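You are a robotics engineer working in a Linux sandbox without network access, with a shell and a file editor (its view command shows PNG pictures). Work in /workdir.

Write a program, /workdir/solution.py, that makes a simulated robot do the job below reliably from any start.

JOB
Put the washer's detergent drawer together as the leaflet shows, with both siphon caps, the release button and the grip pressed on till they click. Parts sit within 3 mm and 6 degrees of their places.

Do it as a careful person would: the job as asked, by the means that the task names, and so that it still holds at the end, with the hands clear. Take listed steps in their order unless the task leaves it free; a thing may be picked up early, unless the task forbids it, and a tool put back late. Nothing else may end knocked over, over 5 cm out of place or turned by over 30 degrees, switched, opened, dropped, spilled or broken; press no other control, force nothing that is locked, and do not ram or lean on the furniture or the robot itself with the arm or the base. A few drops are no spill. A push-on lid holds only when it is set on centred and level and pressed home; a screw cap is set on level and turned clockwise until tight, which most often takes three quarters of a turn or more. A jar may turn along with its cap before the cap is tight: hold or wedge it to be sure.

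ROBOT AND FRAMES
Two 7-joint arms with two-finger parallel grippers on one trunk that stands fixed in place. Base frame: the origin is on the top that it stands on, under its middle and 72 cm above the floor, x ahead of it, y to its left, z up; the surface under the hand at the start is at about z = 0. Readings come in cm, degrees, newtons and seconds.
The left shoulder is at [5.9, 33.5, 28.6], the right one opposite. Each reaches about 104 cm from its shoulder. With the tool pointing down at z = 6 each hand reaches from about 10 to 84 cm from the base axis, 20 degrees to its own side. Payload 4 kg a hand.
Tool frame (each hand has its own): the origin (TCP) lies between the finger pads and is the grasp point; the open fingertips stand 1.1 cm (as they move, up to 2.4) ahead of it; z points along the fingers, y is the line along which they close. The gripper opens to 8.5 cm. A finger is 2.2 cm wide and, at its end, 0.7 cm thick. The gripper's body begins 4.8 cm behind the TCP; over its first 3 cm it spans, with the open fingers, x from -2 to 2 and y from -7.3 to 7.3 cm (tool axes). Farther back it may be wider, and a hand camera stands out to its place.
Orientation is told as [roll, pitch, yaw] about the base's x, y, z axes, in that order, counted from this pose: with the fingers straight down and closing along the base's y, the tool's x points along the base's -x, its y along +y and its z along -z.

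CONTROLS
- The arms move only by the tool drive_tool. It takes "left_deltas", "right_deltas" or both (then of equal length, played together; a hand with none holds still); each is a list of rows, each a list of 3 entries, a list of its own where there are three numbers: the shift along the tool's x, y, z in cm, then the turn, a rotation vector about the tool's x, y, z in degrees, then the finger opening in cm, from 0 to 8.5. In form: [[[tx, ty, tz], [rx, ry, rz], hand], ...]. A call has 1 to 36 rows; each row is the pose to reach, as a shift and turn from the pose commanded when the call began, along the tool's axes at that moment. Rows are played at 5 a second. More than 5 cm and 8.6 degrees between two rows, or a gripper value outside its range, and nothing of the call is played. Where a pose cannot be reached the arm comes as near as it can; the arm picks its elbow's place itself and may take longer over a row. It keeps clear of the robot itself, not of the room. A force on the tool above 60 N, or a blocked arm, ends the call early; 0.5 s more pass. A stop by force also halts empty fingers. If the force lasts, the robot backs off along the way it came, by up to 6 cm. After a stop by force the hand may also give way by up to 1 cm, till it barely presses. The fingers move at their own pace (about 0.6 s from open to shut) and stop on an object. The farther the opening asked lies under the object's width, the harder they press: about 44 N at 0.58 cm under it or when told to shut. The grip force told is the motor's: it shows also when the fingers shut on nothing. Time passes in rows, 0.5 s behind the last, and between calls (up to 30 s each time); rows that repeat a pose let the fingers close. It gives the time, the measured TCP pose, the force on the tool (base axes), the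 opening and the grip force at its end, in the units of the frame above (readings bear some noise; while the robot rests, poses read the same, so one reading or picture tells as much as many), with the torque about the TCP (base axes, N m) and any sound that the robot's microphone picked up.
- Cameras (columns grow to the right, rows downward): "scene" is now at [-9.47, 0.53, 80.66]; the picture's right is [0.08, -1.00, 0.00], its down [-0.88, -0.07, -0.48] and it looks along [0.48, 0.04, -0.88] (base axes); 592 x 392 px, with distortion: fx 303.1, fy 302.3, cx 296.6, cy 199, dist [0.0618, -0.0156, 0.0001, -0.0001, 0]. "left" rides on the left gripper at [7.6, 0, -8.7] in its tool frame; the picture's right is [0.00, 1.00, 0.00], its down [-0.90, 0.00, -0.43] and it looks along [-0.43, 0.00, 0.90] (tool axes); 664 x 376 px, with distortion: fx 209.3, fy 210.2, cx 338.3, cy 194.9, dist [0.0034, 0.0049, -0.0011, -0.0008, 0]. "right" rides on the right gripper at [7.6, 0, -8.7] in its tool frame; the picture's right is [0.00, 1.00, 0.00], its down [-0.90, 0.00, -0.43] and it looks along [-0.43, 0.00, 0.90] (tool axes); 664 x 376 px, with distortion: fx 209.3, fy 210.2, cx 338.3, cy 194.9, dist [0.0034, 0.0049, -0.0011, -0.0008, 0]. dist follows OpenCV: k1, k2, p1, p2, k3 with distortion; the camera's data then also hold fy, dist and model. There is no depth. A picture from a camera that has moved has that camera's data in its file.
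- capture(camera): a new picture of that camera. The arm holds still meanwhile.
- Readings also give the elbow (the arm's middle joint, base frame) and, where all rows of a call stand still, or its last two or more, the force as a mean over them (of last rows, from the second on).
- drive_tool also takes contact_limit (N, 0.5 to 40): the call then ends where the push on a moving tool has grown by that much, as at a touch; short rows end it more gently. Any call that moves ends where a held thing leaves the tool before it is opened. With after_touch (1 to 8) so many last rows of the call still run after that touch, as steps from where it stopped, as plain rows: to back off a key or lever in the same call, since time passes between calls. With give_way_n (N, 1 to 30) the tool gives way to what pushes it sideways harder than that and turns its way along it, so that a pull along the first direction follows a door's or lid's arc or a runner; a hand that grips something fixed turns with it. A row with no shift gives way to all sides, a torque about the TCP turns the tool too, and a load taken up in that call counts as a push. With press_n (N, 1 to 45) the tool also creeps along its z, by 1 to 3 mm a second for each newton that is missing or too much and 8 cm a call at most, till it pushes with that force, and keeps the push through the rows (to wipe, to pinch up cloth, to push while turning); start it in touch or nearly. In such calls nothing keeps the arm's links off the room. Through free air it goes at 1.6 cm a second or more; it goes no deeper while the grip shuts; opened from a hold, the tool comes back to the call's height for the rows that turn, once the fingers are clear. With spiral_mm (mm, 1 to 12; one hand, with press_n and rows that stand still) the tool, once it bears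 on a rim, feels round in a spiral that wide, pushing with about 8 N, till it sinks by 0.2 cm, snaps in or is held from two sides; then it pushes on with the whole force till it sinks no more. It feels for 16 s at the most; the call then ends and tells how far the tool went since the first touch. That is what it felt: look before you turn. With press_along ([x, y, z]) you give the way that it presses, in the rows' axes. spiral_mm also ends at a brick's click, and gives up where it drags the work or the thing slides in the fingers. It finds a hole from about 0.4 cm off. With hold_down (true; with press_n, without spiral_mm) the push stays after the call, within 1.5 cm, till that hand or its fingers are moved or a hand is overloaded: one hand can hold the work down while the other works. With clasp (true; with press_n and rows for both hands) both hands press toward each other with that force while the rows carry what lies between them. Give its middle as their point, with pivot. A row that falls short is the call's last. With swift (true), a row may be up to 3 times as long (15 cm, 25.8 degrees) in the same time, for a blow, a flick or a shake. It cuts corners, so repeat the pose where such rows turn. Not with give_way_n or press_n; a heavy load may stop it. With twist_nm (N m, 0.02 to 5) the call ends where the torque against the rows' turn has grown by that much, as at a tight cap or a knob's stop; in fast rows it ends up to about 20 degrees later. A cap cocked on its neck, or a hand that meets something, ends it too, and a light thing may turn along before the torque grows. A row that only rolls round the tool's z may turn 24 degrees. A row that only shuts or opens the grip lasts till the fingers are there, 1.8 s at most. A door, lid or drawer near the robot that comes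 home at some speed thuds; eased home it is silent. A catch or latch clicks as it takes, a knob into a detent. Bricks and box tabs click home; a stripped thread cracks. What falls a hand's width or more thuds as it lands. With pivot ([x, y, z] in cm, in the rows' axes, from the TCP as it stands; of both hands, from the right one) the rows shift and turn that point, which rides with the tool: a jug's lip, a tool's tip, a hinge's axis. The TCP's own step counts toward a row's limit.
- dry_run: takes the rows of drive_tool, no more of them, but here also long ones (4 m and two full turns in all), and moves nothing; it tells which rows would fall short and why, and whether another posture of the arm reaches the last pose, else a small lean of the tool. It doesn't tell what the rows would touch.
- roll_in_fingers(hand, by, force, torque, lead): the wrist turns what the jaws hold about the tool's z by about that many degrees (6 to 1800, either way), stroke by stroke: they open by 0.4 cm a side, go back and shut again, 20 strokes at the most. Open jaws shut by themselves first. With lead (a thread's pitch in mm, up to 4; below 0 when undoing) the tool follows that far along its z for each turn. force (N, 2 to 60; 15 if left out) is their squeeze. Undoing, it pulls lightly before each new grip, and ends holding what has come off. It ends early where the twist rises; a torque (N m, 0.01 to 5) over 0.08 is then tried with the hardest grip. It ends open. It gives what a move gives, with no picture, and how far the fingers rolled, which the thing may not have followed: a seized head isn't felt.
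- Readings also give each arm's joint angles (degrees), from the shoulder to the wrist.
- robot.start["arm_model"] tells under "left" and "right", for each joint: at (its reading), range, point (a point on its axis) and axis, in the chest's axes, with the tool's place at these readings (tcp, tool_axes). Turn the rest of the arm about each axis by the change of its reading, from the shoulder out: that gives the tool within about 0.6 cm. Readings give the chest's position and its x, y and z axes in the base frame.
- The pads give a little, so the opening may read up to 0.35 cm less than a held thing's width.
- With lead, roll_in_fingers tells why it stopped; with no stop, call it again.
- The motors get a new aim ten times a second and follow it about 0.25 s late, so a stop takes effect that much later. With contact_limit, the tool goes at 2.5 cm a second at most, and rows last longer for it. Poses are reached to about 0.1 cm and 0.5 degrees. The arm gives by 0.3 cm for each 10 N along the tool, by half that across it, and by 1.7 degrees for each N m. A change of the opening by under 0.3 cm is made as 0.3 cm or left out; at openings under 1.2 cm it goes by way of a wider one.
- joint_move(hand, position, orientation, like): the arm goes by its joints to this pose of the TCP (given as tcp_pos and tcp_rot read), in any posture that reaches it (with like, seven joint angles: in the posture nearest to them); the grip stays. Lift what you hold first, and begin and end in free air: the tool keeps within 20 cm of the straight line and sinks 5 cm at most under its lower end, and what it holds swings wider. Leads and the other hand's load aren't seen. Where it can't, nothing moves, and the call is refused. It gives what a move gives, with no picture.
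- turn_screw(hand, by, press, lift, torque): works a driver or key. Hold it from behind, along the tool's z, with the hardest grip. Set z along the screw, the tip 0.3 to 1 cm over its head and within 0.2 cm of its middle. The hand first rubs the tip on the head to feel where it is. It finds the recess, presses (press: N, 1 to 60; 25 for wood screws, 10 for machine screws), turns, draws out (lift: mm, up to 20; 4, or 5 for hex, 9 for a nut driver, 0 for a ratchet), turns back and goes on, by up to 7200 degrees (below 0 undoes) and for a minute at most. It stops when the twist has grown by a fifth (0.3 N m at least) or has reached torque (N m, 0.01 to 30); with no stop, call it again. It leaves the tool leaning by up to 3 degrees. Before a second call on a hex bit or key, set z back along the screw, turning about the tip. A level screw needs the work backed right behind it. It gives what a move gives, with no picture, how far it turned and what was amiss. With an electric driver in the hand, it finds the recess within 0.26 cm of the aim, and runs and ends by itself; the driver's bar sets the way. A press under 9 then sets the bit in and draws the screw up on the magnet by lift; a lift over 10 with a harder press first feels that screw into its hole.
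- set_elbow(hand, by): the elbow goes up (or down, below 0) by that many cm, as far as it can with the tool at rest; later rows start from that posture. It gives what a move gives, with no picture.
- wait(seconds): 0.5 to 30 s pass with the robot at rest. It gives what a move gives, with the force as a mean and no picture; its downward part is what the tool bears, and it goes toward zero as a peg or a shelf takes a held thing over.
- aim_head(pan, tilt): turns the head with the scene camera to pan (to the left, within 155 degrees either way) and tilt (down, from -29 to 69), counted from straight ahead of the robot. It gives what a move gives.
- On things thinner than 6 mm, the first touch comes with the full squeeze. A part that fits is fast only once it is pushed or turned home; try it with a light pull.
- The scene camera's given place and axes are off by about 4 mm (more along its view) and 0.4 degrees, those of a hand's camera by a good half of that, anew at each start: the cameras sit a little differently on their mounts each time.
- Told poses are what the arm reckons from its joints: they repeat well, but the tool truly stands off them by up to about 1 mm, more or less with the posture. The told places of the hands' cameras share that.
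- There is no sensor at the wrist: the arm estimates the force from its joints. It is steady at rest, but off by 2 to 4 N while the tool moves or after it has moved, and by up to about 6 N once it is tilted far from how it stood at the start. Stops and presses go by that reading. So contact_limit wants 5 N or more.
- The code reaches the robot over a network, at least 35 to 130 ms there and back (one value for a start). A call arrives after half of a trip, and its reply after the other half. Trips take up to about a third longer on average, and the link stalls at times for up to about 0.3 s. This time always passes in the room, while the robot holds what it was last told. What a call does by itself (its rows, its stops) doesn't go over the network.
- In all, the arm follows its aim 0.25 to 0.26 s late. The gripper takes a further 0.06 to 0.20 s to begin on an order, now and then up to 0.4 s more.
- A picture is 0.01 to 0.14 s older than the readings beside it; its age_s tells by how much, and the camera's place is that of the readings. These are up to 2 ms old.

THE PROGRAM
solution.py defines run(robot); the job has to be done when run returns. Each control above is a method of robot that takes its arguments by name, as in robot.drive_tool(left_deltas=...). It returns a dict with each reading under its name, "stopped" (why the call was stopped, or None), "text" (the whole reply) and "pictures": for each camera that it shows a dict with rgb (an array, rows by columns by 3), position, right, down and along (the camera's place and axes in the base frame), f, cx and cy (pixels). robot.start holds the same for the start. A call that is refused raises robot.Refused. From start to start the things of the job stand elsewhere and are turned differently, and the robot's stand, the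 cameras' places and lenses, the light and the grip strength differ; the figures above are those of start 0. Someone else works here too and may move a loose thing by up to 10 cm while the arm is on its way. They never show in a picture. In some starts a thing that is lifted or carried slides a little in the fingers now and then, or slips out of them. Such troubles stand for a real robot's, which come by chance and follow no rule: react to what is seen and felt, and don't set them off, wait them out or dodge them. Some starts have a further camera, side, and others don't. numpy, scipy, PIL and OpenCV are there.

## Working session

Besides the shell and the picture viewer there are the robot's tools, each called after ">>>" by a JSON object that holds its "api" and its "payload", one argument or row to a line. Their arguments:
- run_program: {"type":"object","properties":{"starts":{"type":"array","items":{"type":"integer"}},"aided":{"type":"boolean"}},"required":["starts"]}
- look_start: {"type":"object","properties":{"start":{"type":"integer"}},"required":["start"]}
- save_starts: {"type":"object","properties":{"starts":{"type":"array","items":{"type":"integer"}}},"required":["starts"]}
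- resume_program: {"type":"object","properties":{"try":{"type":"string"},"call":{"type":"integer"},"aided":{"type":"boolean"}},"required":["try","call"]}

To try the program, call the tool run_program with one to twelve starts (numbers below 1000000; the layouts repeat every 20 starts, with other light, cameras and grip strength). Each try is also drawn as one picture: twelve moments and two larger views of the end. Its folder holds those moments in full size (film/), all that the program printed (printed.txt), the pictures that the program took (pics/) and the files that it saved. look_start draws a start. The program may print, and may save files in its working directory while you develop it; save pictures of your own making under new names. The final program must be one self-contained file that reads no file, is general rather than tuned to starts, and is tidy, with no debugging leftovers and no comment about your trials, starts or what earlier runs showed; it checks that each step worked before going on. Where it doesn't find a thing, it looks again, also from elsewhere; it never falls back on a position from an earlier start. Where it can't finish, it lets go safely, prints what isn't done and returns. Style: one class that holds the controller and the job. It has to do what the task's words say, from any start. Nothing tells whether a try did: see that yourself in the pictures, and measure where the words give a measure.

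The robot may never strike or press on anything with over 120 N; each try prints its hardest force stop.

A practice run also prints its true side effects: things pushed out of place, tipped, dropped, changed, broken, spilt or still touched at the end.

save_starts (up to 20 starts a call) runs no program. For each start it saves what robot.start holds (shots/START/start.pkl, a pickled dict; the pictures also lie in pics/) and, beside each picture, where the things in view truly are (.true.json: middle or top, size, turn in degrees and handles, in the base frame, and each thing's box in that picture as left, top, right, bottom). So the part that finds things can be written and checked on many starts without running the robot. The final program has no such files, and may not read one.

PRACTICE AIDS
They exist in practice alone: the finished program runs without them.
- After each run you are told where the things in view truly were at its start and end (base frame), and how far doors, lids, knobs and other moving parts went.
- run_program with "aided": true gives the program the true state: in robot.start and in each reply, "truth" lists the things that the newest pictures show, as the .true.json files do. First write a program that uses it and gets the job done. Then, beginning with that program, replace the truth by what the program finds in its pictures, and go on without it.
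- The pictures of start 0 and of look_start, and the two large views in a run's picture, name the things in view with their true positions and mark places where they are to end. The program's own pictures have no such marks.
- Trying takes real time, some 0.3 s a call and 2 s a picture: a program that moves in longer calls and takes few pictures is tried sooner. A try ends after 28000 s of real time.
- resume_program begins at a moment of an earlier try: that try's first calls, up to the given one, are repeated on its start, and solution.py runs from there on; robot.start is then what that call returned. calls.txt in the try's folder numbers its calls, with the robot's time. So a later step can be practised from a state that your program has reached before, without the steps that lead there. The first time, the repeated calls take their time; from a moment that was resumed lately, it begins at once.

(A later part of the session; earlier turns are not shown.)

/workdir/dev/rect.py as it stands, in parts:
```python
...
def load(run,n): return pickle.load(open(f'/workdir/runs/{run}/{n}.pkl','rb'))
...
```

```bash
cd /workdir && sed -n 420,760p solution.py
```

```text
        self.travel(hand, pose @ frame(*-distance * CAMERA[:3, 2]), OPEN)

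    def watch(self, part):
        """Brings the helper to look at the part's seat, along the worker's closing line."""
        closing = (self.seat(part) @ part.grasp)[:2, 1]
        yaw = 90 if abs(closing[1]) > abs(closing[0]) else 135
        self.point_camera(HELPER, raised(self.seat(part), part.entry + 2)[:3, 3], 26, yaw, 30)

    def grasp(self, hand, target, width):
        """Moves the fingers along their axis round something of that width and shuts them."""
        self.drive(hand, opening=min(width + MARGIN, OPEN), hold=1)
        self.drive(hand, backed(target, norm((self.tool(hand) - target)[:3, 3]) - 0.4))
        if self.feel(hand, target) and norm((self.tool(hand) - target)[:3, 3]) > 0.6:
            raise RuntimeError("the fingers met something on their way")
        self.drive(hand, opening=0, hold=3)
        if abs(self.state[hand + "_width"] - width) > min(0.2 + 0.1 * width, 0.6):
            raise RuntimeError("the fingers missed it")
        self.held[hand] = self.state[hand + "_width"]

    def let_go(self, hand, distance):
        """Opens the fingers a little and draws them back."""
        self.held.pop(hand, None)
        self.drive(hand, opening=min(self.state[hand + "_width"] + 0.7, OPEN), hold=2)
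        self.drive(hand, backed(self.tool(hand), distance), step=2)

    def set_down(self, hand, pose):
        """Puts what the hand holds on the free spot, with the tool turned like that pose."""
        above = frame(*self.spot[:2] - pose[:2, 3]) @ at_height(pose, TRAVEL_HEIGHT)
        self.swing(hand, above)
        self.feel(hand, at_height(above, BOARD_TOP + 1))
        self.let_go(hand, 6)
        self.drive(hand, above)

    # ---------------------------------------------------------------- planning

    def obstacles(self, part):
        return np.vstack([placed(p.pose, p.shape.hull) for p in self.located() if p is not part])

    def ceiling(self, part, start, end, margin):
        """The highest point of the other parts beside the way from start to end."""
        points = self.obstacles(part)
        offsets, way = points[:, :2] - start[:2, 3], end[:2, 3] - start[:2, 3]
        along = np.clip(offsets @ way / (way @ way + 1e-9), 0, 1)
        return points[norm(offsets - along[:, None] * way, axis=1) < margin, 2].max(initial=3)

    def strain(self, hand, pose):
        """How awkward a pose is for that arm."""
        bend, roll, pitch, twist = self.posture(hand, pose)[3:]
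        excess = np.abs([wrapped(roll + twist), bend - 83, pitch, twist]) - (60, 55, 105, 160)
        across = max(0, -SIDE[hand] * pose[1, 3] - 25)
        return norm(excess.clip(0) / (60, 2.8, 4, 5)) ** 2 + across

    @staticmethod
    def pinches(part):
        """The part's own pinch in all ways: a turn of the part, the tool's pose in it, a cost."""
        y, z, hand_turn, width = part.pinch
        for turn, flip, lean in product(range(0, 360, part.repeat or 30), (0, 180), (0, -15, 15)):
            grasp = frame(0, y, z + fingertip(width) + abs(lean) / 75, 0, lean, hand_turn + flip)
            yield frame(yaw=turn), grasp @ DOWN, abs(lean) / 45

    def plan_grasp(self, part):
        """Chooses the pinch that suits the arm best, both at the part and at its seat.

        Tells whether the hand has room for it.
        """
        plans, obstacles = [], self.obstacles(part)
        for turn, grasp, cost in self.pinches(part):
            here, there = part.pose @ turn @ grasp, self.seat(part) @ grasp
            cost += self.strain(WORKER, here) + self.strain(WORKER, there)
            cost += 0.1 * covered(obstacles, here, part.pinch[3])
            cost += (norm(to_step(inv(here) @ there)[3:])
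                     + 0.2 * norm(to_step(inv(here) @ self.tool(WORKER))[3:])) / 500
            plans.append((cost, part.pose @ turn, grasp))
        _, part.pose, part.grasp = min(plans, key=lambda plan: plan[0])
        return covered(obstacles, part.pose @ part.grasp, part.pinch[3]) < 9

    def holds(self, hand, part):
        """The best ways to take a fallen part from above: a cost, the tool's pose, the width."""
        points = placed(part.pose, np.vstack([part.shape.core, part.shape.hull]))
        ground = TABLE[norm(TABLE - points.mean(0), axis=2) < 10] + (0, 0, 0.2)
        obstacles, axes = np.vstack([points, ground, self.obstacles(part)]), part.pose[:3, :3].T
        if not part.repeat:
            axes = unit(np.array([axes[2], np.cross(axes[2], (0, 0, 1))]))
        axes[abs(axes[:, 2]) < 0.1, 2] = 0
        axes, holds = axes[abs(axes[:, 2]) < 0.85], []
        floor = min(points[:, 2].min(), points[:, 2].max() - 0.9)     # a flat part: press down
        for (x, y, z), lean, _ in product([*axes, *-axes], (0, -20, 20), range(50)):
            roll, yaw = np.degrees([np.arcsin(z), np.arctan2(-x, y)])
            tips = frame(*self.chance.choice(points), roll, 0, yaw) @ frame(pitch=lean) @ DOWN
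            tips = at_height(tips, max(tips[2, 3] - 1, floor + abs(lean) / 50 + abs(z)))
            between = placed(inv(tips), points)
            between = between[(abs(between[:, 0]) < 1.1) & (between[:, 2] < 0)]
            if len(between) < 10 or np.ptp(between[:, 1]) > OPEN - 1.2:
                continue
            ends = between[:, 1].min(), between[:, 1].max()
            touches = [between[abs(between[:, 1] - end) < 0.12] for end in ends]
            one, other = (touch.mean(0) for touch in touches)
            width = np.ptp(ends)
            tool = tips @ frame(0, np.mean(ends), -fingertip(width))
            cost = (self.strain(hand, at_height(tool, TRAVEL_HEIGHT)) + abs(lean) / 45 + width / 30
                    + max(0, self.posture(hand, tool)[3] - 141) ** 2     # the elbow's limit
                    + 0.1 * covered(obstacles, tool, width)
                    + 0.1 * norm(tips[:2, 3] - points[:, :2].mean(0))
                    + 0.2 / max(-max(one[2], other[2]), 0.02)
                    + 0.2 / np.clip(min(np.ptp(touch[:, 2]) for touch in touches), 0.2, 0.7)
                    + norm((one - other)[::2]) + abs(one + other)[0])
            holds.append((cost, tool, width))
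        if not holds:
            raise RuntimeError("it can't be taken as it lies")
        return sorted(holds, key=lambda hold: hold[0])[:60]

    def plan_drag(self, part):
        """The tool's pose with the shut fingertips at the part's middle, and the part's freest
        way over the board."""
        middle, obstacles = placed(part.pose, part.shape.middle), self.obstacles(part)
        tools = [backed(frame(*middle, 0, lean, yaw) @ DOWN, fingertip(0))
                 for lean, yaw in product((0, -15, 15), range(0, 360, 15))]
        costs = [0.1 * covered(obstacles, tool, 0) + self.strain(WORKER, tool) for tool in tools]
        ways = np.array([9 * frame(yaw=yaw)[:3, 0] for yaw in range(0, 360, 5)])
        clutter = placed(inv(part.pose), self.clutter + (0, 0, middle[2]))
        met = [crosses(part.shape, clutter, clutter - w).sum() for w in ways @ part.pose[:3, :3]]
        return tools[np.argmin(costs)], ways[np.argmin(met)]

    @staticmethod
    def meeting_pose(part, pinch, hold):
        """The part's pose when the worker has it by the pinch and the helper by the hold,
        each reaching in from its own side."""
        ways = [pinch[:3, 2] - hold[:3, 2] + 0.01 * pinch[:3, 0],
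                pinch[:3, 2] + hold[:3, 2] + 0.01 * pinch[:3, 1]]
        pose = frame(*MEETING)
        pose[:3, :3] = Rotation.align_vectors(-np.eye(3)[1:], unit(np.array(ways)))[0].as_matrix()
        return pose @ frame(*-part.shape.middle)

    def plan_handover(self, part):
        """Chooses how the helper takes a fallen part so that the worker can pinch it as well.

        Gives the cost, the helper's hold in the part and its width.
        """
        plans = []
        pinches = [(turn, grasp, cost + self.strain(WORKER, self.seat(part) @ grasp))
                   for turn, grasp, cost in self.pinches(part)]
        for cost, tool, width in self.holds(HELPER, part):
            hand = gripper(width + 0.7, camera=True)
            middles, halves = (hand.high + hand.low) / 2, (hand.high - hand.low) / 2
            points = (middles + NOISE[:400, None] * (halves + 0.35)).reshape(-1, 3)
            for turn, grasp, extra in pinches:
                hold = inv(part.pose @ turn) @ tool
                meeting = self.meeting_pose(part, grasp, hold)
                extra += 0.3 * covered(points, inv(hold) @ grasp, part.pinch[3])
                extra += 60 * max(0, hold[:3, 2] @ grasp[:3, 2] - 0.32)     # wrists too close
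                extra += 0.2 * self.strain(WORKER, meeting @ grasp)
                extra += 0.2 * self.strain(HELPER, meeting @ hold)
                plans.append((cost + extra, hold, width, part.pose @ turn, grasp))
        *plan, part.pose, part.grasp = min(plans, key=lambda plan: plan[0])
        return plan
    # ---------------------------------------------------------------- pictures

    def look(self, hand):
        """A new picture of that hand's camera, with what is needed to measure in it."""
        picture = self.robot.capture(camera=hand)["pictures"][hand]
        told = frame(*picture["position"])
        axes = np.transpose([picture["right"], picture["down"], picture["along"]])
        told[:3, :3] = Rotation.from_matrix(axes).as_matrix()
        image = np.asarray(picture["rgb"], np.float32)
        return SimpleNamespace(
            hand=hand, lens=picture, image=image, glare=0, told=told, pose=told @ self.mount[hand],
            edges=self.edge_field(image), colours=self.colour_names(image),
            masked=np.zeros(image.shape[:2], np.uint8),
            grippers=[(gripper(self.state[h + "_width"]), self.tool(h)) for h in SIDE])

    @staticmethod
    def edge_field(image):
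        """At each pixel the direction of its edge as a doubled angle, longer for a clear edge."""
        smooth = cv2.GaussianBlur(image, (0, 0), 0.7)
        dx, dy = (cv2.Sobel(smooth, -1, *order, scale=1 / 8) for order in ((1, 0), (0, 1)))
        xx, yy, xy = (cv2.transform(v, np.ones((1, 3))) for v in (dx * dx, dy * dy, dx * dy))
        return np.dstack([xx - yy, 2 * xy]) / (xx + yy + 12 ** 2)[..., None]

    @staticmethod
    def colour_names(image):
        """At each pixel the number of the nearest colour, balanced by the work board."""
        image = cv2.GaussianBlur(image, (0, 0), 0.7)
        bluish = image[(image[..., 2] > 1.25 * image[..., 0]) & (image[..., 2] > 50)]
        if len(bluish) > 5000:
            gain = TINTS["board"][0] / np.median(bluish[::7], axis=0)
            image = np.where(image > 250, 250, image * gain.astype(np.float32))
        traits = np.float32([[1, 0, 0.22], [-1, -1, 0.22], [0, 1, 0.22]])
        tints = np.log(np.float32(sum(TINTS.values(), [])) + 12) @ traits
        numbers = np.repeat(np.arange(len(TINTS)), [len(t) for t in TINTS.values()])
        likeness = np.log(image.reshape(-1, 3) + 12) @ (traits @ tints.T) - (tints ** 2).sum(1) / 2
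        return numbers[likeness.argmax(1)].reshape(image.shape[:2])

    @staticmethod
    def coloured(view, colour):
        return np.float32([name in colour.split(", ") for name in TINTS])[view.colours]

    def own_edges(self, part, view, blur):
        """The view's edge field, blurred, and weakened away from the part's colour."""
        near_colour = cv2.dilate(self.coloured(view, part.colour), np.ones((5, 5)))
        return cv2.GaussianBlur(view.edges * (0.35 + 0.65 * near_colour[..., None]), (0, 0), blur)

    @staticmethod
    def project(view, points):
        """The pixels of the points, and whether they lie in the picture."""
        x, y, z = np.moveaxis(placed(inv(view.pose), points), -1, 0)
        x, y = x / np.maximum(z, 0.5), y / np.maximum(z, 0.5)
        lens, r = view.lens, x * x + y * y
        k1, k2, p1, p2, k3 = lens.get("dist", np.zeros(5))
        radial = 1 + r * (k1 + r * (k2 + r * k3))
        u = lens["f"] * (x * radial + 2 * p1 * x * y + p2 * (r + 2 * x * x)) + lens["cx"]
        v = lens.get("fy", lens["f"]) * (y * radial + 2 * p2 * x * y + p1 * (r + 2 * y * y))
        pixels = np.stack([u, v + lens["cy"]], -1)
        limit = np.subtract(view.image.shape[1::-1], 5)
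        return pixels, (z > 2) & (r < 4) & ((pixels > 4) & (pixels < limit)).all(-1)

    @staticmethod
    def sample(image, pixels, smoothing=cv2.INTER_LINEAR):
        return cv2.remap(image, np.float32(pixels), None, smoothing)

    def visible(self, view, points, part, also=()):
        """Which of the points show in the view, past the hands, the other parts and the mask;
        then the rows and columns of those."""
        pixels, keep = self.project(view, points)
        pixels = np.int32(np.round(pixels * keep[:, None]))[:, ::-1]
        keep[keep] = view.masked[tuple(pixels[keep].T)] == 0
        others = [(p.shape, p.pose) for p in self.located() if p is not part]
        for shape, pose in [*also, *view.grippers, *others]:
            back = inv(pose)
            keep[keep] = ~crosses(shape, placed(back, points[keep]), placed(back, view.pose[:3, 3]))
        return keep, tuple(pixels[keep].T)

    def outline(self, part, pose, view, most=10000):
        """The part's edges as the view shows them at that pose: points, pixels and normals."""
        shape = part.shape
        sight = placed(inv(pose), view.pose[:3, 3]) - shape.point
        a, b = (shape.face_a * sight).sum(1), (shape.face_b * sight).sum(1)
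        chosen = np.flatnonzero((a * b < 0) | (a > 0) & (b > 0) & shape.creased)
        stride = len(chosen) // most + 1
        chosen = chosen[::stride]
        out = unit(abs(b[:, None]) * shape.face_a + abs(a[:, None]) * shape.face_b)[chosen]
        local = shape.point[chosen] + shape.radius[chosen, None] * out
        keep = self.visible(view, placed(pose, local + 0.03 * out), part, [(shape, pose)])[0]
        ahead = local + (shape.along * shape.length[:, None])[chosen]
        points = placed(pose, np.array([local[keep], ahead[keep]]))
        pixels, further = self.project(view, points)[0]
        return SimpleNamespace(points=points[0], pixels=pixels,
                               normals=unit(further - pixels)[:, ::-1] * (-1, 1),
                               weights=stride * np.minimum(norm(further - pixels, axis=1), 4) / 4)

    def edge_offsets(self, view, line, reach):
        """How far along each normal the picture has an edge, how clear that edge is, and which
        way an overexposed side of it has pushed it."""
        steps = np.arange(-reach - 1, reach + 1.01, 0.25)
        track = line.pixels[:, None] + steps[:, None] * line.normals[:, None]
        beside = line.normals[:, None, ::-1] * (-1, 1)
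        profile = sum(self.sample(view.image, track + k * beside, cv2.INTER_CUBIC)
                      for k in (-1, 0, 1)) / 3
        slope = norm(profile[:, 4:] - profile[:, :-4], axis=2)
        before, here, after, steps = slope[:, :-2], slope[:, 1:-1], slope[:, 2:], steps[3:-3]
        peaks = here * (here >= before) * (here > after)
        chosen = (peaks * np.exp(-1.4 * (steps / reach) ** 2)).argmax(1)
        at = np.arange(len(chosen)), chosen
        bend = np.minimum(before[at] - 2 * here[at] + after[at], -1e-3)
        offsets = steps[chosen] + np.clip((before[at] - after[at]) / bend, -1, 1) / 8
        sides = [profile[at[0], np.clip(chosen + k, 0, len(steps) + 5)].mean(1) for k in (-2, 8)]
        glare = np.clip((np.array(sides) - 200) / 50, 0, 1)
        return offsets, np.clip((peaks[at] - 5) / 20, 0, 1), glare[0] - glare[1]

    # ---------------------------------------------------------------- measuring

    def sweep(self, part, poses, shifts, views, blur):
        """Tries each pose with each shift; gives the one that suits the edges and colours best."""
        fields = [(self.own_edges(part, view, blur), self.coloured(view, part.colour))
                  for view in views]
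        guesses = []
        for pose in poses:
            core = placed(pose, part.shape.core[:60])
            on_edges, length, in_colour, count = np.zeros(len(shifts)), 10, 0, 10
            for view, (edges, colour) in zip(views, fields):
                line = self.outline(part, pose, view, most=450)
                inside = core[self.visible(view, core, part)[0]]
                if len(line.points) and len(inside):
                    x, y = line.normals.T
                    wanted = np.c_[x * x - y * y, 2 * x * y] * line.weights[:, None]
                    pixels = self.project(view, line.points + shifts[:, None])[0]
                    on_edges += self.sample(edges, pixels).reshape(len(shifts), -1) @ wanted.ravel()
                    pixels = self.project(view, inside + shifts[:, None])[0]
                    in_colour += self.sample(colour, pixels).sum(1)
                    length, count = length + line.weights.sum(), count + len(inside)
            scores = on_edges / length + 0.15 * in_colour / count
            guesses.append((scores.max(), frame(*shifts[scores.argmax()]) @ pose))
        return best(guesses)[1]

    def edge_equations(self, part, pivot, view, reach):
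        """For each point of the outline: how it moves in the picture with the part, the camera
        and glare, how far it has to move, its weight and how clear its edge is."""
        line = self.outline(part, part.pose, view)
        if not len(line.points):
            return np.zeros((0, 16))
        local = placed(inv(view.pose), line.points)
        inward = -(line.normals * local[:, :2]).sum(1) / local[:, 2]
        pull = np.c_[line.normals, inward] * view.lens["f"] / local[:, 2:]
        with_camera = -np.c_[pull, np.radians(np.cross(local, pull))]
        pull = pull @ view.pose[:3, :3].T @ pivot[:3, :3]
        with_part = np.c_[pull, np.radians(np.cross(placed(inv(pivot), line.points), pull))]
        offsets, clearness, glare = self.edge_offsets(view, line, reach)
        offsets -= view.glare * glare
        return np.c_[with_part, with_camera, glare, offsets, line.weights, clearness]

    @staticmethod
    def agreement(slopes, weights, agree):
        """The share of an outline that lies on edges; low if that fixes only one direction."""
        ways = unit(slopes)
        found, whole = (ways.T * weights * agree) @ ways, (ways.T * weights) @ ways + np.eye(3)
        shares = np.sort(np.linalg.eigvals(np.linalg.solve(whole, found)).real.clip(0))
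        return np.sqrt(shares[1] * shares[2])

    def fit(self, views, free, calibrate=None, reaches=(2.5, 2, 1.5, 1.5)):
        """Moves parts and cameras till the outlines lie on the edges; notes each part's match.

        free lists (part, pivot, play): the part may shift and turn by that much in that frame.
        calibrate names a hand whose camera mount is fitted too.
        """
        originals, views = views, [copy(view) for view in views]
        plays = [play for _, _, play in free] + [VIEW_PLAY] * len(views) + [MOUNT_PLAY]
        stiffness = 1 / np.r_[np.ravel(plays), [GLARE_PLAY] * len(views)] ** 2
        moved = np.zeros(len(stiffness))
        for reach in reaches:
            table = []
            for (k, (part, pivot, _)), (n, view) in product(enumerate(free), enumerate(views)):
                rows = self.edge_equations(part, pivot, view, reach)
                slopes = np.zeros((len(rows), len(plays), 6))
                slopes[:, k], slopes[:, len(free) + n] = rows[:, :6], rows[:, 6:12]
                slopes[:, -1] = rows[:, 6:12] * (view.hand == calibrate)
                table.append(np.c_[slopes.reshape(-1, 6 * len(plays)),
                                   rows[:, 12:13] * np.eye(len(views))[n],
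                                   rows[:, 13:], [k] * len(rows)])
            table = np.vstack(table)
            slopes, (offsets, weights, clearness, owners) = table[:, :-4], table[:, -4:].T
            step = np.zeros(len(moved))
            for _ in range(6):
```

```bash
cd /workdir && sed -n 960,1259p solution.py
```

```text
        places = np.repeat(poses[:, :3] @ (*part.shape.middle, 1), 24, axis=0)
        turns = poses[:, None, :3, :3] @ QUARTER_TURNS
        return self.tumble(part, places, turns.reshape(-1, 3, 3), colour, forms)

    @staticmethod
    def alike(part, one, other, distance, angle):
        """Whether two poses of the part are the same, apart from turns that don't show."""
        error = inv(one) @ other
        across = {0: 1, 180: abs(error[0, 0]), 360: error[0, 0]}[part.repeat]
        aligned = min(across, error[2, 2]) > np.cos(np.radians(angle))
        return aligned and norm(error[:3, 3]) < distance

    def settle(self, part, pose, views, board):
        """Fits a loose part from that pose in the nearest views.

        Gives a score, which is less away from the points of the board, and the pose.
        """
        part.pose, middle = pose, pose @ frame(*part.shape.middle)
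        near = [view for view in views if self.project(view, middle[:3, 3])[1]]
        near = sorted(near, key=lambda view: norm(view.pose[:2, 3] - middle[:2, 3]))[:6]
        if len(near) < 2:
            return 0, pose
        self.fit(near, [(part, middle, LOOSE_PLAY)], reaches=(6, 4, 3, 2, 1.5, 1.5))
        score = self.likeness(part, near) * self.apart(part, 0.01)
        on_board = (norm(board[:, :2] - middle[:2, 3], axis=1) < 3).any()
        return score * part.support * (score > FOUND) * (1 if on_board else 0.2), part.pose

    def search(self, part):
        """Looks for a lost part from close by, wherever and however it may lie."""
        part.pose, views = None, self.tour(CLOSE_TOUR)
        self.note_free_board(views)
        for view in views:
            self.mask_known_edges(view)
        poses = [self.seat(part)] + self.likely_poses(part, *self.traces(part, views))
        board = TABLE[self.board_map(part, views) > 0]
        guesses = [self.settle(part, pose, views, board) for pose in poses]
        middle, same = frame(*part.shape.middle), [np.eye(3)] * 15
        for turn in [*same, *QUARTER_TURNS, *same]:
            jolt = from_step(self.chance.normal(0, (0.3, 0.3, 0.3, 7, 7, 7)))
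            jolt[:3, :3] = jolt[:3, :3] @ turn
            pose = best(guesses)[1] @ middle @ jolt @ inv(middle)
            guesses.append(self.settle(part, pose, views, board))
        score, part.pose = best(guesses)
        if not score:
            raise RuntimeError("it was not found")

    def measure_held(self, part):
        """Measures how the part sits in the fingers and where its seat is, with both cameras."""
        views, tool = [self.look(hand) for hand in SIDE], self.tool(WORKER)
        part.pose = before = tool @ from_step(part.slide) @ inv(part.grasp)
        self.home_in(self.body, views, reach=1.2, turn=5)
        if self.body.match < CLEAR and not self.locate(self.body, views):
            raise RuntimeError("the body is out of sight")
        self.place(self.body, standing(self.body.pose))
        twists = spread(12 if len(part.shape.rods) and part.repeat else 0, 4)
        poses = [tool @ frame(pitch=pitch, yaw=twist) @ inv(tool) @ before
                 for pitch, twist in product(spread(18, 3), twists)]
        shifts = np.array(list(product(spread(1.5, 0.15), [0], spread(2.1, 0.15) + 1.5)))
        slid = self.sweep(part, poses, shifts @ tool[:3, :3].T, views, blur=1.2)
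        matches = []
        for part.pose in (before, slid):
            self.fit(views, [(part, tool, HELD_PLAY)])
            matches.append(self.likeness(part, views))
        part.pose = slid if matches[1] > 1.1 * matches[0] else before
        self.fit_together(part, tool, HELD_PLAY, views)
        part.slide = to_step(inv(tool) @ part.pose @ part.grasp) * (1, 0, 1, 0, 1, len(twists) > 1)
        if part.match < FOUND:
            raise RuntimeError("it can't be made out in the fingers")
        return self.seat(part) @ inv(part.pose) @ tool

    def fit_together(self, part, pivot, play, views):
        free = [(part, pivot, play), (self.body, self.body.pose, STANDING_PLAY)]
        if part.base is not self.body:
            free.append((part.base, part.base.pose, SEATED_PLAY))
        self.fit(views, free)

    # ---------------------------------------------------------------- the job

    def get_ready(self):
        """Finds the body, sets both cameras right on it and notes where the parts stand."""
        for hand in (HELPER, WORKER):
            self.swing(hand, REST[hand])
        survey, body = self.find_body(), self.body
        for hand, yaws, distance, elevation, play in (
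                (WORKER, (90, 180, 260), 23, 64.5, STANDING_PLAY),
                (HELPER, (135, 90), 28, 35, FIXED_PLAY)):
            views = [view for view in survey if view.hand == hand]
            for yaw in yaws:
                self.point_camera(hand, body.pose[:3, 3] + (0, 0, 4), distance, yaw, elevation)
                views.append(self.look(hand))
            self.fit(views, [(body, body.pose, play)], hand, reaches=(8, 6, 4, 3, 2, 1.5, 1.5))
        for part in sorted(self.parts, key=lambda part: -norm(part.shape.half)):
            self.locate(part, survey)
        self.note_free_board(survey)

    def hover(self, part, target):
        """Where the open fingers point at the target from just above the parts around it."""
        top = placed(part.pose, part.shape.hull)[:, 2].max()
        top = max(top, self.ceiling(part, target, target, 7.5))
        return backed(target, (target[2, 3] - top - 3.2) / target[2, 2])

    def come_over(self, part, target):
        above = self.hover(part, target)
        self.rise(WORKER)
        self.travel(WORKER, at_height(above, TRAVEL_HEIGHT), OPEN)
        self.drive(WORKER, above)

    def swing_over(self, hand, part, target):
        above = self.hover(part, target)
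        self.swing(hand, at_height(above, TRAVEL_HEIGHT))
        self.drive(hand, above)

    def lift_fallen(self, hand, part, target, width):
        self.swing_over(hand, part, target)
        self.grasp(hand, target, width)
        self.drive(hand, raised(target, 2), step=1)
        self.rise(hand)

    def drag_out(self, part):
        """Slides a hemmed-in part into the open with the shut fingertips on its top."""
        target, way = self.plan_drag(part)
        self.swing_over(WORKER, part, target)
        self.drive(WORKER, opening=0, hold=3)
        self.feel(WORKER, target)
        self.bear_down(8, frame(*way) @ self.tool(WORKER), step=0.5)
        self.let_go(WORKER, 3)

    def hand_over(self, part, hold, width):
        """The helper takes a fallen part as it lies and passes it to the worker, which ends
        with it upright over its seat."""
        self.swing(WORKER, REST[WORKER])
        self.lift_fallen(HELPER, part, part.pose @ hold, width)
        part.pose = self.meeting_pose(part, part.grasp, hold)
        self.swing(HELPER, part.pose @ hold)
        self.swing(WORKER, backed(part.pose @ part.grasp, 8))
        self.fit([self.look(hand) for hand in SIDE], [(part, part.pose @ hold, HELD_PLAY)],
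                 reaches=(5, 4, 3, 2, 1.5))
        self.grasp(WORKER, part.pose @ part.grasp, part.pinch[3])
        self.let_go(HELPER, 8)
        self.swing(HELPER, REST[HELPER])
        part.pose, part.slide = at_height(self.seat(part), 16), np.zeros(6)
        self.swing(WORKER, part.pose @ part.grasp)

    def recover(self, part):
        """Takes up a part that can't be picked. Where a handover won't do or keeps failing,
        the worker first moves the part."""
        cost, hold, width = self.plan_handover(part)
        own_cost, own_target, own_width = self.holds(WORKER, part)[0]
        offset = placed(inv(self.body.pose) @ part.pose, part.shape.middle)
        beside_body = (abs(offset) > self.body.shape.half)[:2].any()
        if beside_body and (min(cost, own_cost) > 4 or part.tries > 3):
            self.drag_out(part)
        elif cost > own_cost + 6 or part.tries % 3 == 0:
            self.lift_fallen(WORKER, part, own_target, own_width)
            self.set_down(WORKER, own_target)
        else:
            return self.hand_over(part, hold, width)
        part.tries = 0
        raise RuntimeError("it had to be moved into the open first")

    def pick(self, part):
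        """Comes over the part, following it if it is moved, takes it and lifts it."""
        for _ in range(5):
            before = part.pose @ part.grasp
            self.come_over(part, before)
            if not self.locate(part, [self.look(WORKER)]):
                raise RuntimeError("it is not where it was")
            self.plan_grasp(part)
            change = to_step(inv(before) @ part.pose @ part.grasp)
            if norm(change[:3]) < 1 and norm(change[3:]) < 10:
                break
        else:
            raise RuntimeError("it can't be measured")
        self.grasp(WORKER, part.pose @ part.grasp, part.pinch[3])
        part.slide = to_step(inv(self.tool(WORKER)) @ part.pose @ part.grasp) * (1, 0, 1, 0, 0, 0)
        self.drive(WORKER, part.pose @ frame(z=2) @ part.grasp, step=1)

    def carry(self, part):
        """Takes the part over its seat, low, but clear of the others even if it slides."""
        start, end = part.pose, self.seat(part)
        height = self.ceiling(part, start, end, norm(part.shape.half[:2]) + 1.5) + 3
        self.drive(WORKER, at_height(start, max(height, start[2, 3] + 3)) @ part.grasp, step=3)
        self.drive(WORKER, at_height(end, height) @ part.grasp)
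        self.watch(part)

    def insert(self, part):
        """Lowers the part till it rests on its seat; where it meets a rim, it tries anew."""
        goal = self.measure_held(part)
        self.drive(WORKER, at_height(goal, self.tool(WORKER)[2, 3]))
        for peck in PECKS:
            self.feel(WORKER, raised(goal, part.entry + 0.8), step=1)
            goal = self.measure_held(part)
            aside = frame(*self.seat(part)[:3, :2] @ peck) @ goal
            self.drive(WORKER, raised(aside, part.entry + 0.35))
            touched = (self.feel(WORKER, raised(aside, part.entry - 0.6), step=0.25)
                       or self.feel(WORKER, raised(aside, -0.6)))
            if self.clicked or touched and abs(self.tool(WORKER)[2, 3] - goal[2, 3]) < 0.45:
                return
            self.drive(WORKER, raised(self.tool(WORKER), 0.5))
            self.drive(WORKER, raised(aside, part.entry + 1.2), step=1.5)
        raise RuntimeError("it does not go in")

    def press(self, part):
        """Presses on the part's top with the shut fingertips, harder till it clicks."""
        tips = self.seat(part) @ frame(z=part.shape.top)
        tips[:3, :3] = (self.seat(part) @ part.grasp)[:3, :3]
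        target = backed(tips, fingertip(0))
        self.drive(WORKER, raised(target, 1.2), opening=0, hold=3)
        self.feel(WORKER, raised(target, -0.5), step=0.25)
        for force in (25, 35, 45):
            if not self.clicked:
                self.bear_down(force, hold=8)
        self.drive(WORKER, raised(target, 3), step=1.5)
        if not self.clicked:
            raise RuntimeError("it did not click")

    def on_seat(self, part):
        return self.alike(part, self.seat(part), part.pose, 0.5, 6)

    def check(self, part):
        """Looks whether the part sits on its seat."""
        self.drive(WORKER, opening=OPEN, hold=2)
        views = [self.look(hand) for hand in SIDE]
        part.pose = self.seat(part)
        self.fit_together(part, part.pose, SEATED_PLAY, views)
        if self.likeness(part, views) < FOUND or not self.on_seat(part):
            raise RuntimeError("it is not on its seat")

    def put_on(self, part):
        if part.pose is None:
            self.free_hands()
        self.rest(HELPER)
        if self.body.pose is None:
            self.find_body()
        if part.pose is None:
            self.search(part)
        has_room = self.plan_grasp(part)
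        if self.on_seat(part):
            self.come_over(part, self.seat(part) @ part.grasp)
        else:
            part.tries += 1     # counts the tries to get hold of it where it is
            if has_room and tilt(part.pose) < 25 and part.tries < 3:
                self.pick(part)
            else:
                self.recover(part)
            part.tries = 0
            self.carry(part)
            self.insert(part)
            self.let_go(WORKER, part.shape.top - part.pinch[1] + 2)
        if not part.clicks:
            self.check(part)
        elif not self.clicked:
            self.press(part)
        part.seated = True
        self.place(part, self.seat(part))
        self.body.colour += ", " + part.colour.split(", ")[0]     # the body now shows it too
        self.rise(WORKER)
        self.rest(HELPER)

    def free_hands(self):
        """Frees both hands after a failed step; what they still hold goes on the free spot."""
        for hand in SIDE:
            if hand not in self.held or len(self.held) > 1:
                self.let_go(hand, 3 if self.tool(hand)[2, 3] < 25 else 0)
                self.rise(hand)
                self.swing(hand, REST[hand])
        for hand in list(self.held):
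            self.rise(hand)
            self.set_down(hand, frame(yaw=180) @ DOWN)

    def attempt(self, what, step, *arguments):
        """Runs a step and tells whether it worked."""
        try:
            step(*arguments)
        except (RuntimeError, self.robot.Refused) as trouble:
            print(f"Trouble with the {what}: {trouble}.")
            return False
        return True

    def assemble(self):
        self.get_ready()
        for part in self.parts:
            self.clicked = False
            for _ in range(8):
                if self.attempt(part.name, self.put_on, part):
                    break
                part.pose = None
            else:
                raise RuntimeError(f"the {part.name} could not be put on")

    def run(self):
        if self.attempt("job", self.assemble):
            print("The drawer is put together.")
        else:
            self.attempt("hands", self.free_hands)
            print("Not put on:", ", ".join(part.name for part in self.parts if not part.seated))


def run(robot):
    Assembler(robot).run()
```

View /workdir/runs/039_start86/film.png

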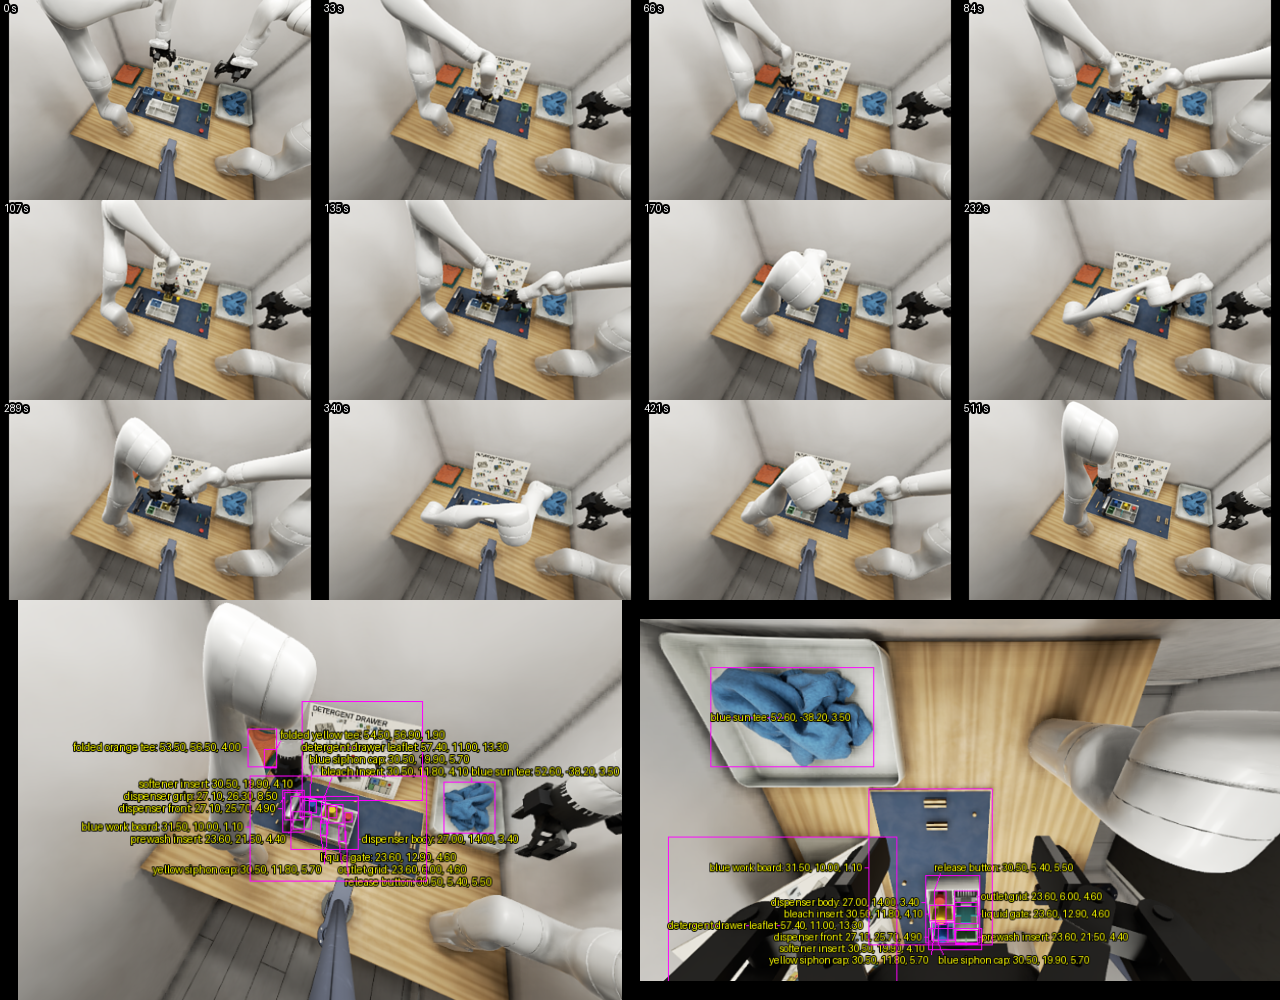

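```bash
cd /workdir && sed -n 760,960p solution.py
```

```text
            for _ in range(6):
                agree = clearness / (1 + ((offsets - slopes @ step) / (0.5 * reach)) ** 2) ** 2
                weighted = slopes.T * (2 * weights * agree)
                step = np.linalg.solve(weighted @ slopes + np.diag(stiffness),
                                       weighted @ offsets - stiffness * moved)
            moved += step
            *changes, remount = map(from_step, step[:-len(views)].reshape(-1, 6))
            for k, (part, pivot, _) in enumerate(free):
                part.pose = pivot @ changes[k] @ inv(pivot) @ part.pose
                own = owners == k
                part.match = self.agreement(slopes[own, 6 * k:6 * k + 3], weights[own], agree[own])
                part.support = weights[own] @ agree[own]
            for view, change, glare in zip(views, changes[len(free):], step[-len(views):]):
                view.pose = view.pose @ change @ (remount if view.hand == calibrate else np.eye(4))
                view.glare += glare
            if calibrate:
                self.mount[calibrate] = self.mount[calibrate] @ remount
        for view in originals:
            view.pose = view.told @ self.mount[view.hand]

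    # ---------------------------------------------------------------- finding

    def colour_map(self, part, colour, heights, views):
        """Over the table: the share of the lines of sight through these heights that show the
        colour, leaving out what other parts and the hands cover."""
        shown, seen = 0, 0.5
        for view in views:
            free = np.ones(view.colours.shape, np.float32)
            covers = [placed(p.pose, p.shape.hull) for p in self.located() if p is not part]
            covers += [placed(pose, np.array(list(product(*zip(low, high)))))
                       for shape, pose in view.grippers for low, high in zip(shape.low, shape.high)]
            for points in covers:
                if placed(inv(view.pose), points)[:, 2].min() > 0.5:
                    pixels = np.clip(self.project(view, points)[0], -5000, 5000)
                    cv2.fillConvexPoly(free, cv2.convexHull(np.int32(pixels)), 0)
            layers = np.dstack([free * self.coloured(view, colour), free])
            for height in heights:
                pixels, inside = self.project(view, TABLE + (0, 0, height))
                values = self.sample(layers, pixels) * inside[..., None]
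                shown, seen = shown + values[..., 0], seen + values[..., 1]
        return np.float32(shown / seen)

    def board_map(self, part, views):
        """Over the table: 1 within the rim of the work board, else 0."""
        board = np.uint8(self.colour_map(part, "board", [BOARD_TOP], views) > 0.4)
        rims = cv2.findContours(board, cv2.RETR_EXTERNAL, cv2.CHAIN_APPROX_SIMPLE)[0]
        board[:] = 0
        if rims:
            cv2.fillConvexPoly(board, cv2.convexHull(max(rims, key=cv2.contourArea)), 1)
        return board

    def likely_places(self, part, views):
        """The places where the part's colour stands out most, and whether each is on the board."""
        board = self.board_map(part, views)
        heights = BOARD_TOP + part.shape.top * np.array([0.4, 0.65, 0.9])
        share = (0.3 + 0.7 * board) * self.colour_map(part, part.colour, heights, views) ** 2
        size = norm(part.shape.half[:2])
        blob = cv2.GaussianBlur(share, (0, 0), size) - cv2.GaussianBlur(share, (0, 0), 2 * size)
        peaks = (blob == cv2.dilate(blob, np.ones((9, 9)))) & (blob > max(0.3 * blob.max(), 0.01))
        order = np.argsort(-blob[peaks])[:3]
        return zip(TABLE[peaks][order] + (0, 0, BOARD_TOP), board[peaks][order])

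    def home_in(self, part, views, reach, turn):
        """Sweeps a standing part about its pose in ever finer steps, then fits it."""
        size, step = norm(part.shape.half[:2]), max(reach / 6, 0.2)
        distance = min(norm(view.pose[:3, 3] - part.pose[:3, 3]) for view in views)
        while step > 0.1:
            turn_step = np.degrees(step / size)
            turns = spread(turn if part.repeat else 0, turn_step)
            shifts = np.array(list(product(spread(reach, step), spread(reach, step), [0])))
            poses = [part.pose @ frame(yaw=t) for t in turns]
            blur = 0.6 * step * views[0].lens["f"] / distance
            self.place(part, self.sweep(part, poses, shifts, views, blur))
            reach, turn, step = 2.4 * step, 1.6 * turn_step, 0.4 * step
        self.fit(views, [(part, part.pose, STANDING_PLAY)])

    def likeness(self, part, views):
        """The match of a fitted part, lessened as far as its inside does not show its colour."""
        points = placed(part.pose, part.shape.core[:300])
        shown = np.hstack([self.coloured(view, part.colour)[self.visible(view, points, part)[1]]
                           for view in views])
        return part.match * min(1, 0.2 + shown.sum() / (len(shown) + 20))

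    def apart(self, part, gap):
        """1 if the part, as posed, keeps that gap from the others; 0 if much of it does not."""
        points = placed(part.pose, part.shape.core)
        ends = points + gap * unit(NOISE[:len(points)])
        near = sum(crosses(p.shape, placed(inv(p.pose), points), placed(inv(p.pose), ends))
                   for p in self.located() if p is not part and part is not self.body)
        return max(0, 1 - 4 * np.mean(near))

    def locate(self, part, views):
        """Measures a standing part where it was, and looks for it all over the table.

        Tells whether it was found; if not, it has no pose.
        """
        guesses, before = [(FOUND, None)], part.pose
        if before is not None:
            self.home_in(part, views, reach=1.2, turn=5)
            guesses.append((1.15 * self.likeness(part, views), part.pose))
        self.place(part, None)
        for spot, on_board in self.likely_places(part, views):
            for half_turn in range(1 + (before is None and part.repeat == 360)):
                pose = frame(yaw=180 * half_turn) if before is None else before.copy()
                pose[:3, 3] = spot
                self.place(part, pose)
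                self.home_in(part, views, reach=1 + 0.25 * norm(part.shape.half[:2]), turn=90)
                score = self.likeness(part, views) * self.apart(part, 0.6)
                guesses.append((score if on_board else score / 2, part.pose))
        part.match, pose = best(guesses)
        self.place(part, pose)
        return pose is not None

    def tour(self, poses):
        views = []
        self.rise(WORKER)
        for pose in poses:
            self.travel(WORKER, pose, OPEN)
            views.append(self.look(WORKER))
        return views

    def find_body(self):
        for poses in (WIDE_TOUR, CLOSE_TOUR):
            views = self.tour(poses)
            if self.locate(self.body, views):
                return views
        raise RuntimeError("the body was not found")

    def note_free_board(self, views):
        """Notes where the board is bare, and the widest such place that both hands reach."""
        bare = np.uint8(self.colour_map(None, "board", [BOARD_TOP], views) > 0.4)
        room = cv2.distanceTransform(bare, cv2.DIST_L2, 5) / 2
        room -= 0.15 * norm(TABLE[..., :2] - (30, 0), axis=2)
        self.spot = TABLE[np.unravel_index(room.argmax(), room.shape)]
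        self.clutter = TABLE[bare == 0]

    def mask_known_edges(self, view):
        pixels = np.vstack([self.outline(part, part.pose, view).pixels for part in self.located()])
        view.masked[tuple(np.int32(pixels.round()).T[::-1])] = 1
        view.masked = cv2.dilate(view.masked, np.ones((7, 7)))

    def traces(self, part, views):
        """For each cell of the space over the table: how far the views agree that it has the
        part's colour, and a quadratic form that tells so for an edge in any direction."""
        cells = SPACE.reshape(-1, 3)
        sums = np.zeros((len(cells), 11), np.float32)
        for view in views:
            near = np.flatnonzero(norm(cells[:, :2] - view.pose[:2, 3], axis=1) < 24)
            keep, pixels = self.visible(view, cells[near], part)
            sight = unit(cells[near[keep]] - view.pose[:3, 3])
            x, y = np.cross(view.pose[:3, 1], sight), np.cross(sight, view.pose[:3, 0])
            cosine, sine = self.own_edges(part, view, blur=2.5)[pixels].T[..., None, None]
            form = (cosine * (y[..., None] * y[:, None] - x[..., None] * x[:, None])
                    - 2 * sine * x[..., None] * y[:, None])
            colour = self.coloured(view, part.colour)[pixels]
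            sums[near[keep]] += np.c_[np.ones(len(colour)), colour, form.reshape(-1, 9)]
        means = sums[:, 1:] / (sums[:, :1] + 1)
        return means[:, 0] ** 2, means[:, 1:].reshape(-1, 3, 3)

    def tumble(self, part, places, turns, colour, forms):
        """From each of these places and turns of the part, tries ever smaller changes at random
        to suit its traces; gives the best poses that differ."""
        shape, scores = part.shape, np.full(len(places), -np.inf)
        marks = self.chance.choice(len(shape.point), 100, p=shape.length / shape.length.sum())
        shell = shape.middle + (shape.half + 1) * NOISE[:50] / abs(NOISE[:50]).max(1)[:, None]
        points = np.vstack([shape.hull[marks], shape.core[:50], shell]) - shape.middle
        for scale in np.geomspace(0.75, 0.08, 60):
            shifts, spins = self.chance.normal(0, scale, (2, len(places), 3))
            shifted = places + shifts
            turned = Rotation.from_rotvec(1.5 * spins / norm(shape.half)).as_matrix() @ turns
            moved = points @ turned.swapaxes(1, 2) + shifted[:, None]
            cells = np.int32(np.round((moved - SPACE[0, 0, 0]) / CELL))
            cells = np.ravel_multi_index(cells.T, SPACE.shape[:3], mode="clip").T
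            ways = shape.along[marks] @ turned.swapaxes(1, 2)
            upward = 1.5 + turned[:, 2] @ (shape.face_a + shape.face_b)[marks].T
            results = (np.einsum("np,npi,npij,npj->n", upward, ways, forms[cells[:, :100]], ways)
                       + colour[cells[:, 100:]] @ np.repeat([0.8, -0.5], 50)
                       + 40 * moved[:, :100, 2].min(1).clip(max=0))
            better = results > scores
            places[better], turns[better] = shifted[better], turned[better]
            scores = np.maximum(scores, results)
        poses = []
        for k in np.argsort(-scores):
            pose = frame(*places[k] - turns[k] @ shape.middle)
            pose[:3, :3] = turns[k]
            near = [other for other in poses if norm(placed(other, shape.middle) - places[k]) < 3]
            if len(near) < 20 and not any(self.alike(part, pose, other, 0.7, 15) for other in near):
                poses.append(pose)
            if len(poses) == 40:
                break
        return poses

    def likely_poses(self, part, colour, forms):
        """Tumbles the part where its colour stands out, then from the best poses' quarter turns."""
        volume, size = colour.reshape(SPACE.shape[:3]), norm(part.shape.half)
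        blobs = gaussian_filter(volume, size / 2) - gaussian_filter(volume, size)
        odds = np.float64(blobs.clip(1e-6).ravel()) ** 2
        places = self.chance.choice(SPACE.reshape(-1, 3), 3000, p=odds / odds.sum())
        turns = Rotation.random(len(places), self.chance).as_matrix()
        poses = np.repeat(self.tumble(part, places, turns, colour, forms), 3, axis=0)
        places = np.repeat(poses[:, :3] @ (*part.shape.middle, 1), 24, axis=0)
```

```bash
cd /workdir && cat dev/calls.py; ls runs/039_start86 runs/039_start86/pics | head -20; sed -n 1,3p runs/039_start86/calls.txt | cut -c1-600
```

```text
import pickle,sys
L=pickle.load(open(f'/workdir/runs/{sys.argv[1]}/log.pkl','rb')); a,b=map(int,sys.argv[2:4])
for i,(n,kw,o) in enumerate(L):
    if a<=i<=b and n not in('capture','start'):
        k=list(kw)[0]; h='left' if k[0]=='l' or kw.get('hand')=='left' else 'right'; rows=kw[k] if n=='drive_tool' else [[0,0,'']]
        print(i,o['time_s'],n[:5],h[0],len(rows),rows[-1][2],o[h+'_tcp_pos'],o[h+'_tcp_rot'],o[h+'_width'],(o.get('stopped') or '')[-40:],o.get('heard') or '',*((o[h+'_joint angles'],o[h+'_elbow']) if 'j' in sys.argv else ()))
        if 't' in sys.argv: print('    ',o['text'][:400])
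runs/039_start86:
calls.txt
film
film.png
pics
printed.txt
solution.py

runs/039_start86/pics:
000_left.json
000_left.png
000_right.json
000_right.png
000_scene.json
000_scene.png
006_left.json
006_left.png
008_left.json
008_left.png
011_left.json
1 12.7 s joint_move
2 19.4 s joint_move
3 21.7 s drive_tool
```

```bash
cd /workdir && cat > tmp/camyaw.py <<'E'
import json,glob,sys,numpy as np
run,a,b=sys.argv[1],int(sys.argv[2]),int(sys.argv[3])
for f in sorted(glob.glob(f'/workdir/runs/{run}/pics/*_left.json')):
    n=int(f.split('/')[-1][:3])
    if a<=n<=b:
        j=json.load(open(f)); r=j['right']
        print(n,np.round(j['position'],1),'yaw',round(np.degrees(np.arctan2(r[1],r[0])),1))
E
python3 tmp/camyaw.py 039_start86 70 200; echo; python3 tmp/camyaw.py 039_start91 120 200; echo; python3 tmp/camyaw.py 039_start85 70 200; ls runs/039_start86/pics | wc -l
```

```text
75 [38.1 12.  22.2] yaw -89.9
80 [38.  11.8 20. ] yaw -90.4
90 [38.  11.9 19.9] yaw -89.9
97 [ 40.6 -27.4  16.6] yaw 179.8
115 [34.3  1.4 25.5] yaw -9.7
118 [34.3 17.5 25.6] yaw -9.9
120 [34.4 33.4 25.5] yaw -10.0
122 [34.4 47.5 25.5] yaw -10.0
124 [42.6 31.8 25.6] yaw -90.3
126 [42.5 15.8 25.5] yaw -90.1
129 [42.5 -0.2 25.6] yaw -90.1
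131 [ 42.5 -16.   25.6] yaw -90.0
133 [ 34.4 -29.4  25.7] yaw -169.9
135 [ 34.3 -13.4  25.6] yaw -169.8
137 [34.3  2.5 25.5] yaw -169.8
140 [34.2 18.6 25.5] yaw -169.9
145 [ 40.5 -27.2  16.7] yaw 179.9
155 [23.6 12.  21.1] yaw 179.9
160 [23.6 12.3 17.9] yaw 179.8
168 [23.3 10.8 18.5] yaw 178.9
175 [48.5 21.6 17.7] yaw -88.7
185 [38.  20.  23.6] yaw -89.9
189 [38.2 19.8 22.1] yaw -89.9

123 [38.  11.8 22.3] yaw -90.2
128 [37.8 11.9 20.1] yaw -89.8
137 [37.9 12.  20.1] yaw -89.8
143 [ 40.8 -27.4  16.7] yaw -179.6
154 [23.8 12.1 21.1] yaw 179.9
158 [23.6 12.2 17.9] yaw 179.8
167 [23.5 10.7 18.3] yaw 179.8
173 [48.6 21.6 17.7] yaw -88.8
183 [38.  19.8 23.7] yaw -90.1
187 [38.1 19.8 21.3] yaw -90.1
195 [37.9 19.9 21.4] yaw -89.5

75 [38.  11.9 22.2] yaw -90.0
80 [37.9 11.9 20.4] yaw -90.0
90 [38.  12.  20.4] yaw -90.0
97 [ 40.8 -27.2  16.8] yaw -179.7
115 [34.3  1.4 25.7] yaw -9.9
118 [34.4 17.4 25.6] yaw -9.9
120 [34.3 33.4 25.5] yaw -9.9
122 [34.4 47.5 25.6] yaw -9.9
124 [42.6 31.9 25.6] yaw -90.2
126 [42.6 16.  25.5] yaw -90.0
129 [42.5 -0.2 25.6] yaw -90.0
131 [ 42.4 -16.1  25.7] yaw -90.1
133 [ 34.2 -29.4  25.6] yaw -170.2
135 [ 34.2 -13.6  25.6] yaw -170.1
137 [34.2  2.5 25.6] yaw -170.1
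140 [34.2 18.6 25.6] yaw -170.1
145 [ 40.5 -27.2  16.9] yaw 179.7
163 [34.2  1.4 25.7] yaw -10.3
165 [34.3 17.4 25.6] yaw -10.3
167 [34.3 33.3 25.5] yaw -9.9
170 [34.3 47.5 25.6] yaw -9.9
172 [42.5 31.9 25.6] yaw -90.1
174 [42.5 16.  25.6] yaw -90.0
176 [42.6 -0.1 25.6] yaw -89.9
178 [ 42.6 -16.   25.6] yaw -89.9
180 [ 34.3 -29.3  25.7] yaw -170.1
183 [ 34.2 -13.6  25.6] yaw -170.1
185 [34.3  2.6 25.6] yaw -170.1
187 [34.2 18.5 25.6] yaw -170.1
192 [ 40.7 -27.1  16.8] yaw 179.9
172
```

```bash
cd /workdir && python3 - <<'E'
from PIL import Image
import glob
a=Image.open('runs/039_start86/pics/175_left.png'); b=Image.open('runs/039_start86/pics/189_left.png')
fs=sorted(glob.glob('runs/039_start86/pics/*_left.png')); c=Image.open(fs[-1]); print(fs[-1])
d=Image.open('runs/039_start86/pics/190_right.png')
W=Image.new('RGB',(1280,960))
for k,im in enumerate((a,b,c,d)):
    W.paste(im.crop((252,130,412,250) if k!=1 else (252,160,412,280)).resize((640,480),Image.LANCZOS),((k%2)*640,(k//2)*480))
W.save('tmp/capzoom.png')
E
sed -n 96,116p runs/039_start85/calls.txt; echo; sed -n 144,164p runs/039_start85/calls.txt; echo; sed -n 96,116p runs/039_start86/calls.txt
```

```text
runs/039_start86/pics/363_left.png
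96 168.9 s drive_tool
97 169.0 s capture
98 170.4 s drive_tool
99 170.4 s capture
100 173.3 s drive_tool
101 173.3 s capture
102 175.5 s drive_tool
103 175.6 s capture
104 177.1 s drive_tool
105 177.1 s capture
106 178.7 s drive_tool
107 178.8 s capture
108 181.4 s drive_tool
109 181.5 s capture
110 183.7 s drive_tool
111 183.8 s capture
112 185.2 s drive_tool
113 185.3 s capture
114 186.7 s drive_tool
115 186.8 s capture
116 217.6 s drive_tool

144 263.1 s drive_tool
145 263.2 s capture
146 264.6 s drive_tool
147 264.7 s capture
148 266.1 s drive_tool
149 266.2 s capture
150 269.1 s drive_tool
151 269.2 s capture
152 271.4 s drive_tool
153 271.4 s capture
154 272.9 s drive_tool
155 272.9 s capture
156 274.6 s drive_tool
157 274.7 s capture
158 305.4 s drive_tool
159 309.0 s drive_tool
160 310.0 s drive_tool
161 310.1 s capture
162 312.2 s drive_tool
163 313.0 s drive_tool
164 315.4 s drive_tool

96 171.3 s drive_tool
97 171.4 s capture
98 172.9 s drive_tool
99 173.0 s capture
100 175.8 s drive_tool
101 175.9 s capture
102 177.5 s drive_tool
103 177.6 s capture
104 179.0 s drive_tool
105 179.1 s capture
106 180.5 s drive_tool
107 180.6 s capture
108 183.5 s drive_tool
109 183.6 s capture
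110 185.1 s drive_tool
111 185.2 s capture
112 187.4 s drive_tool
113 187.6 s capture
114 189.0 s drive_tool
115 189.1 s capture
116 219.9 s drive_tool
```

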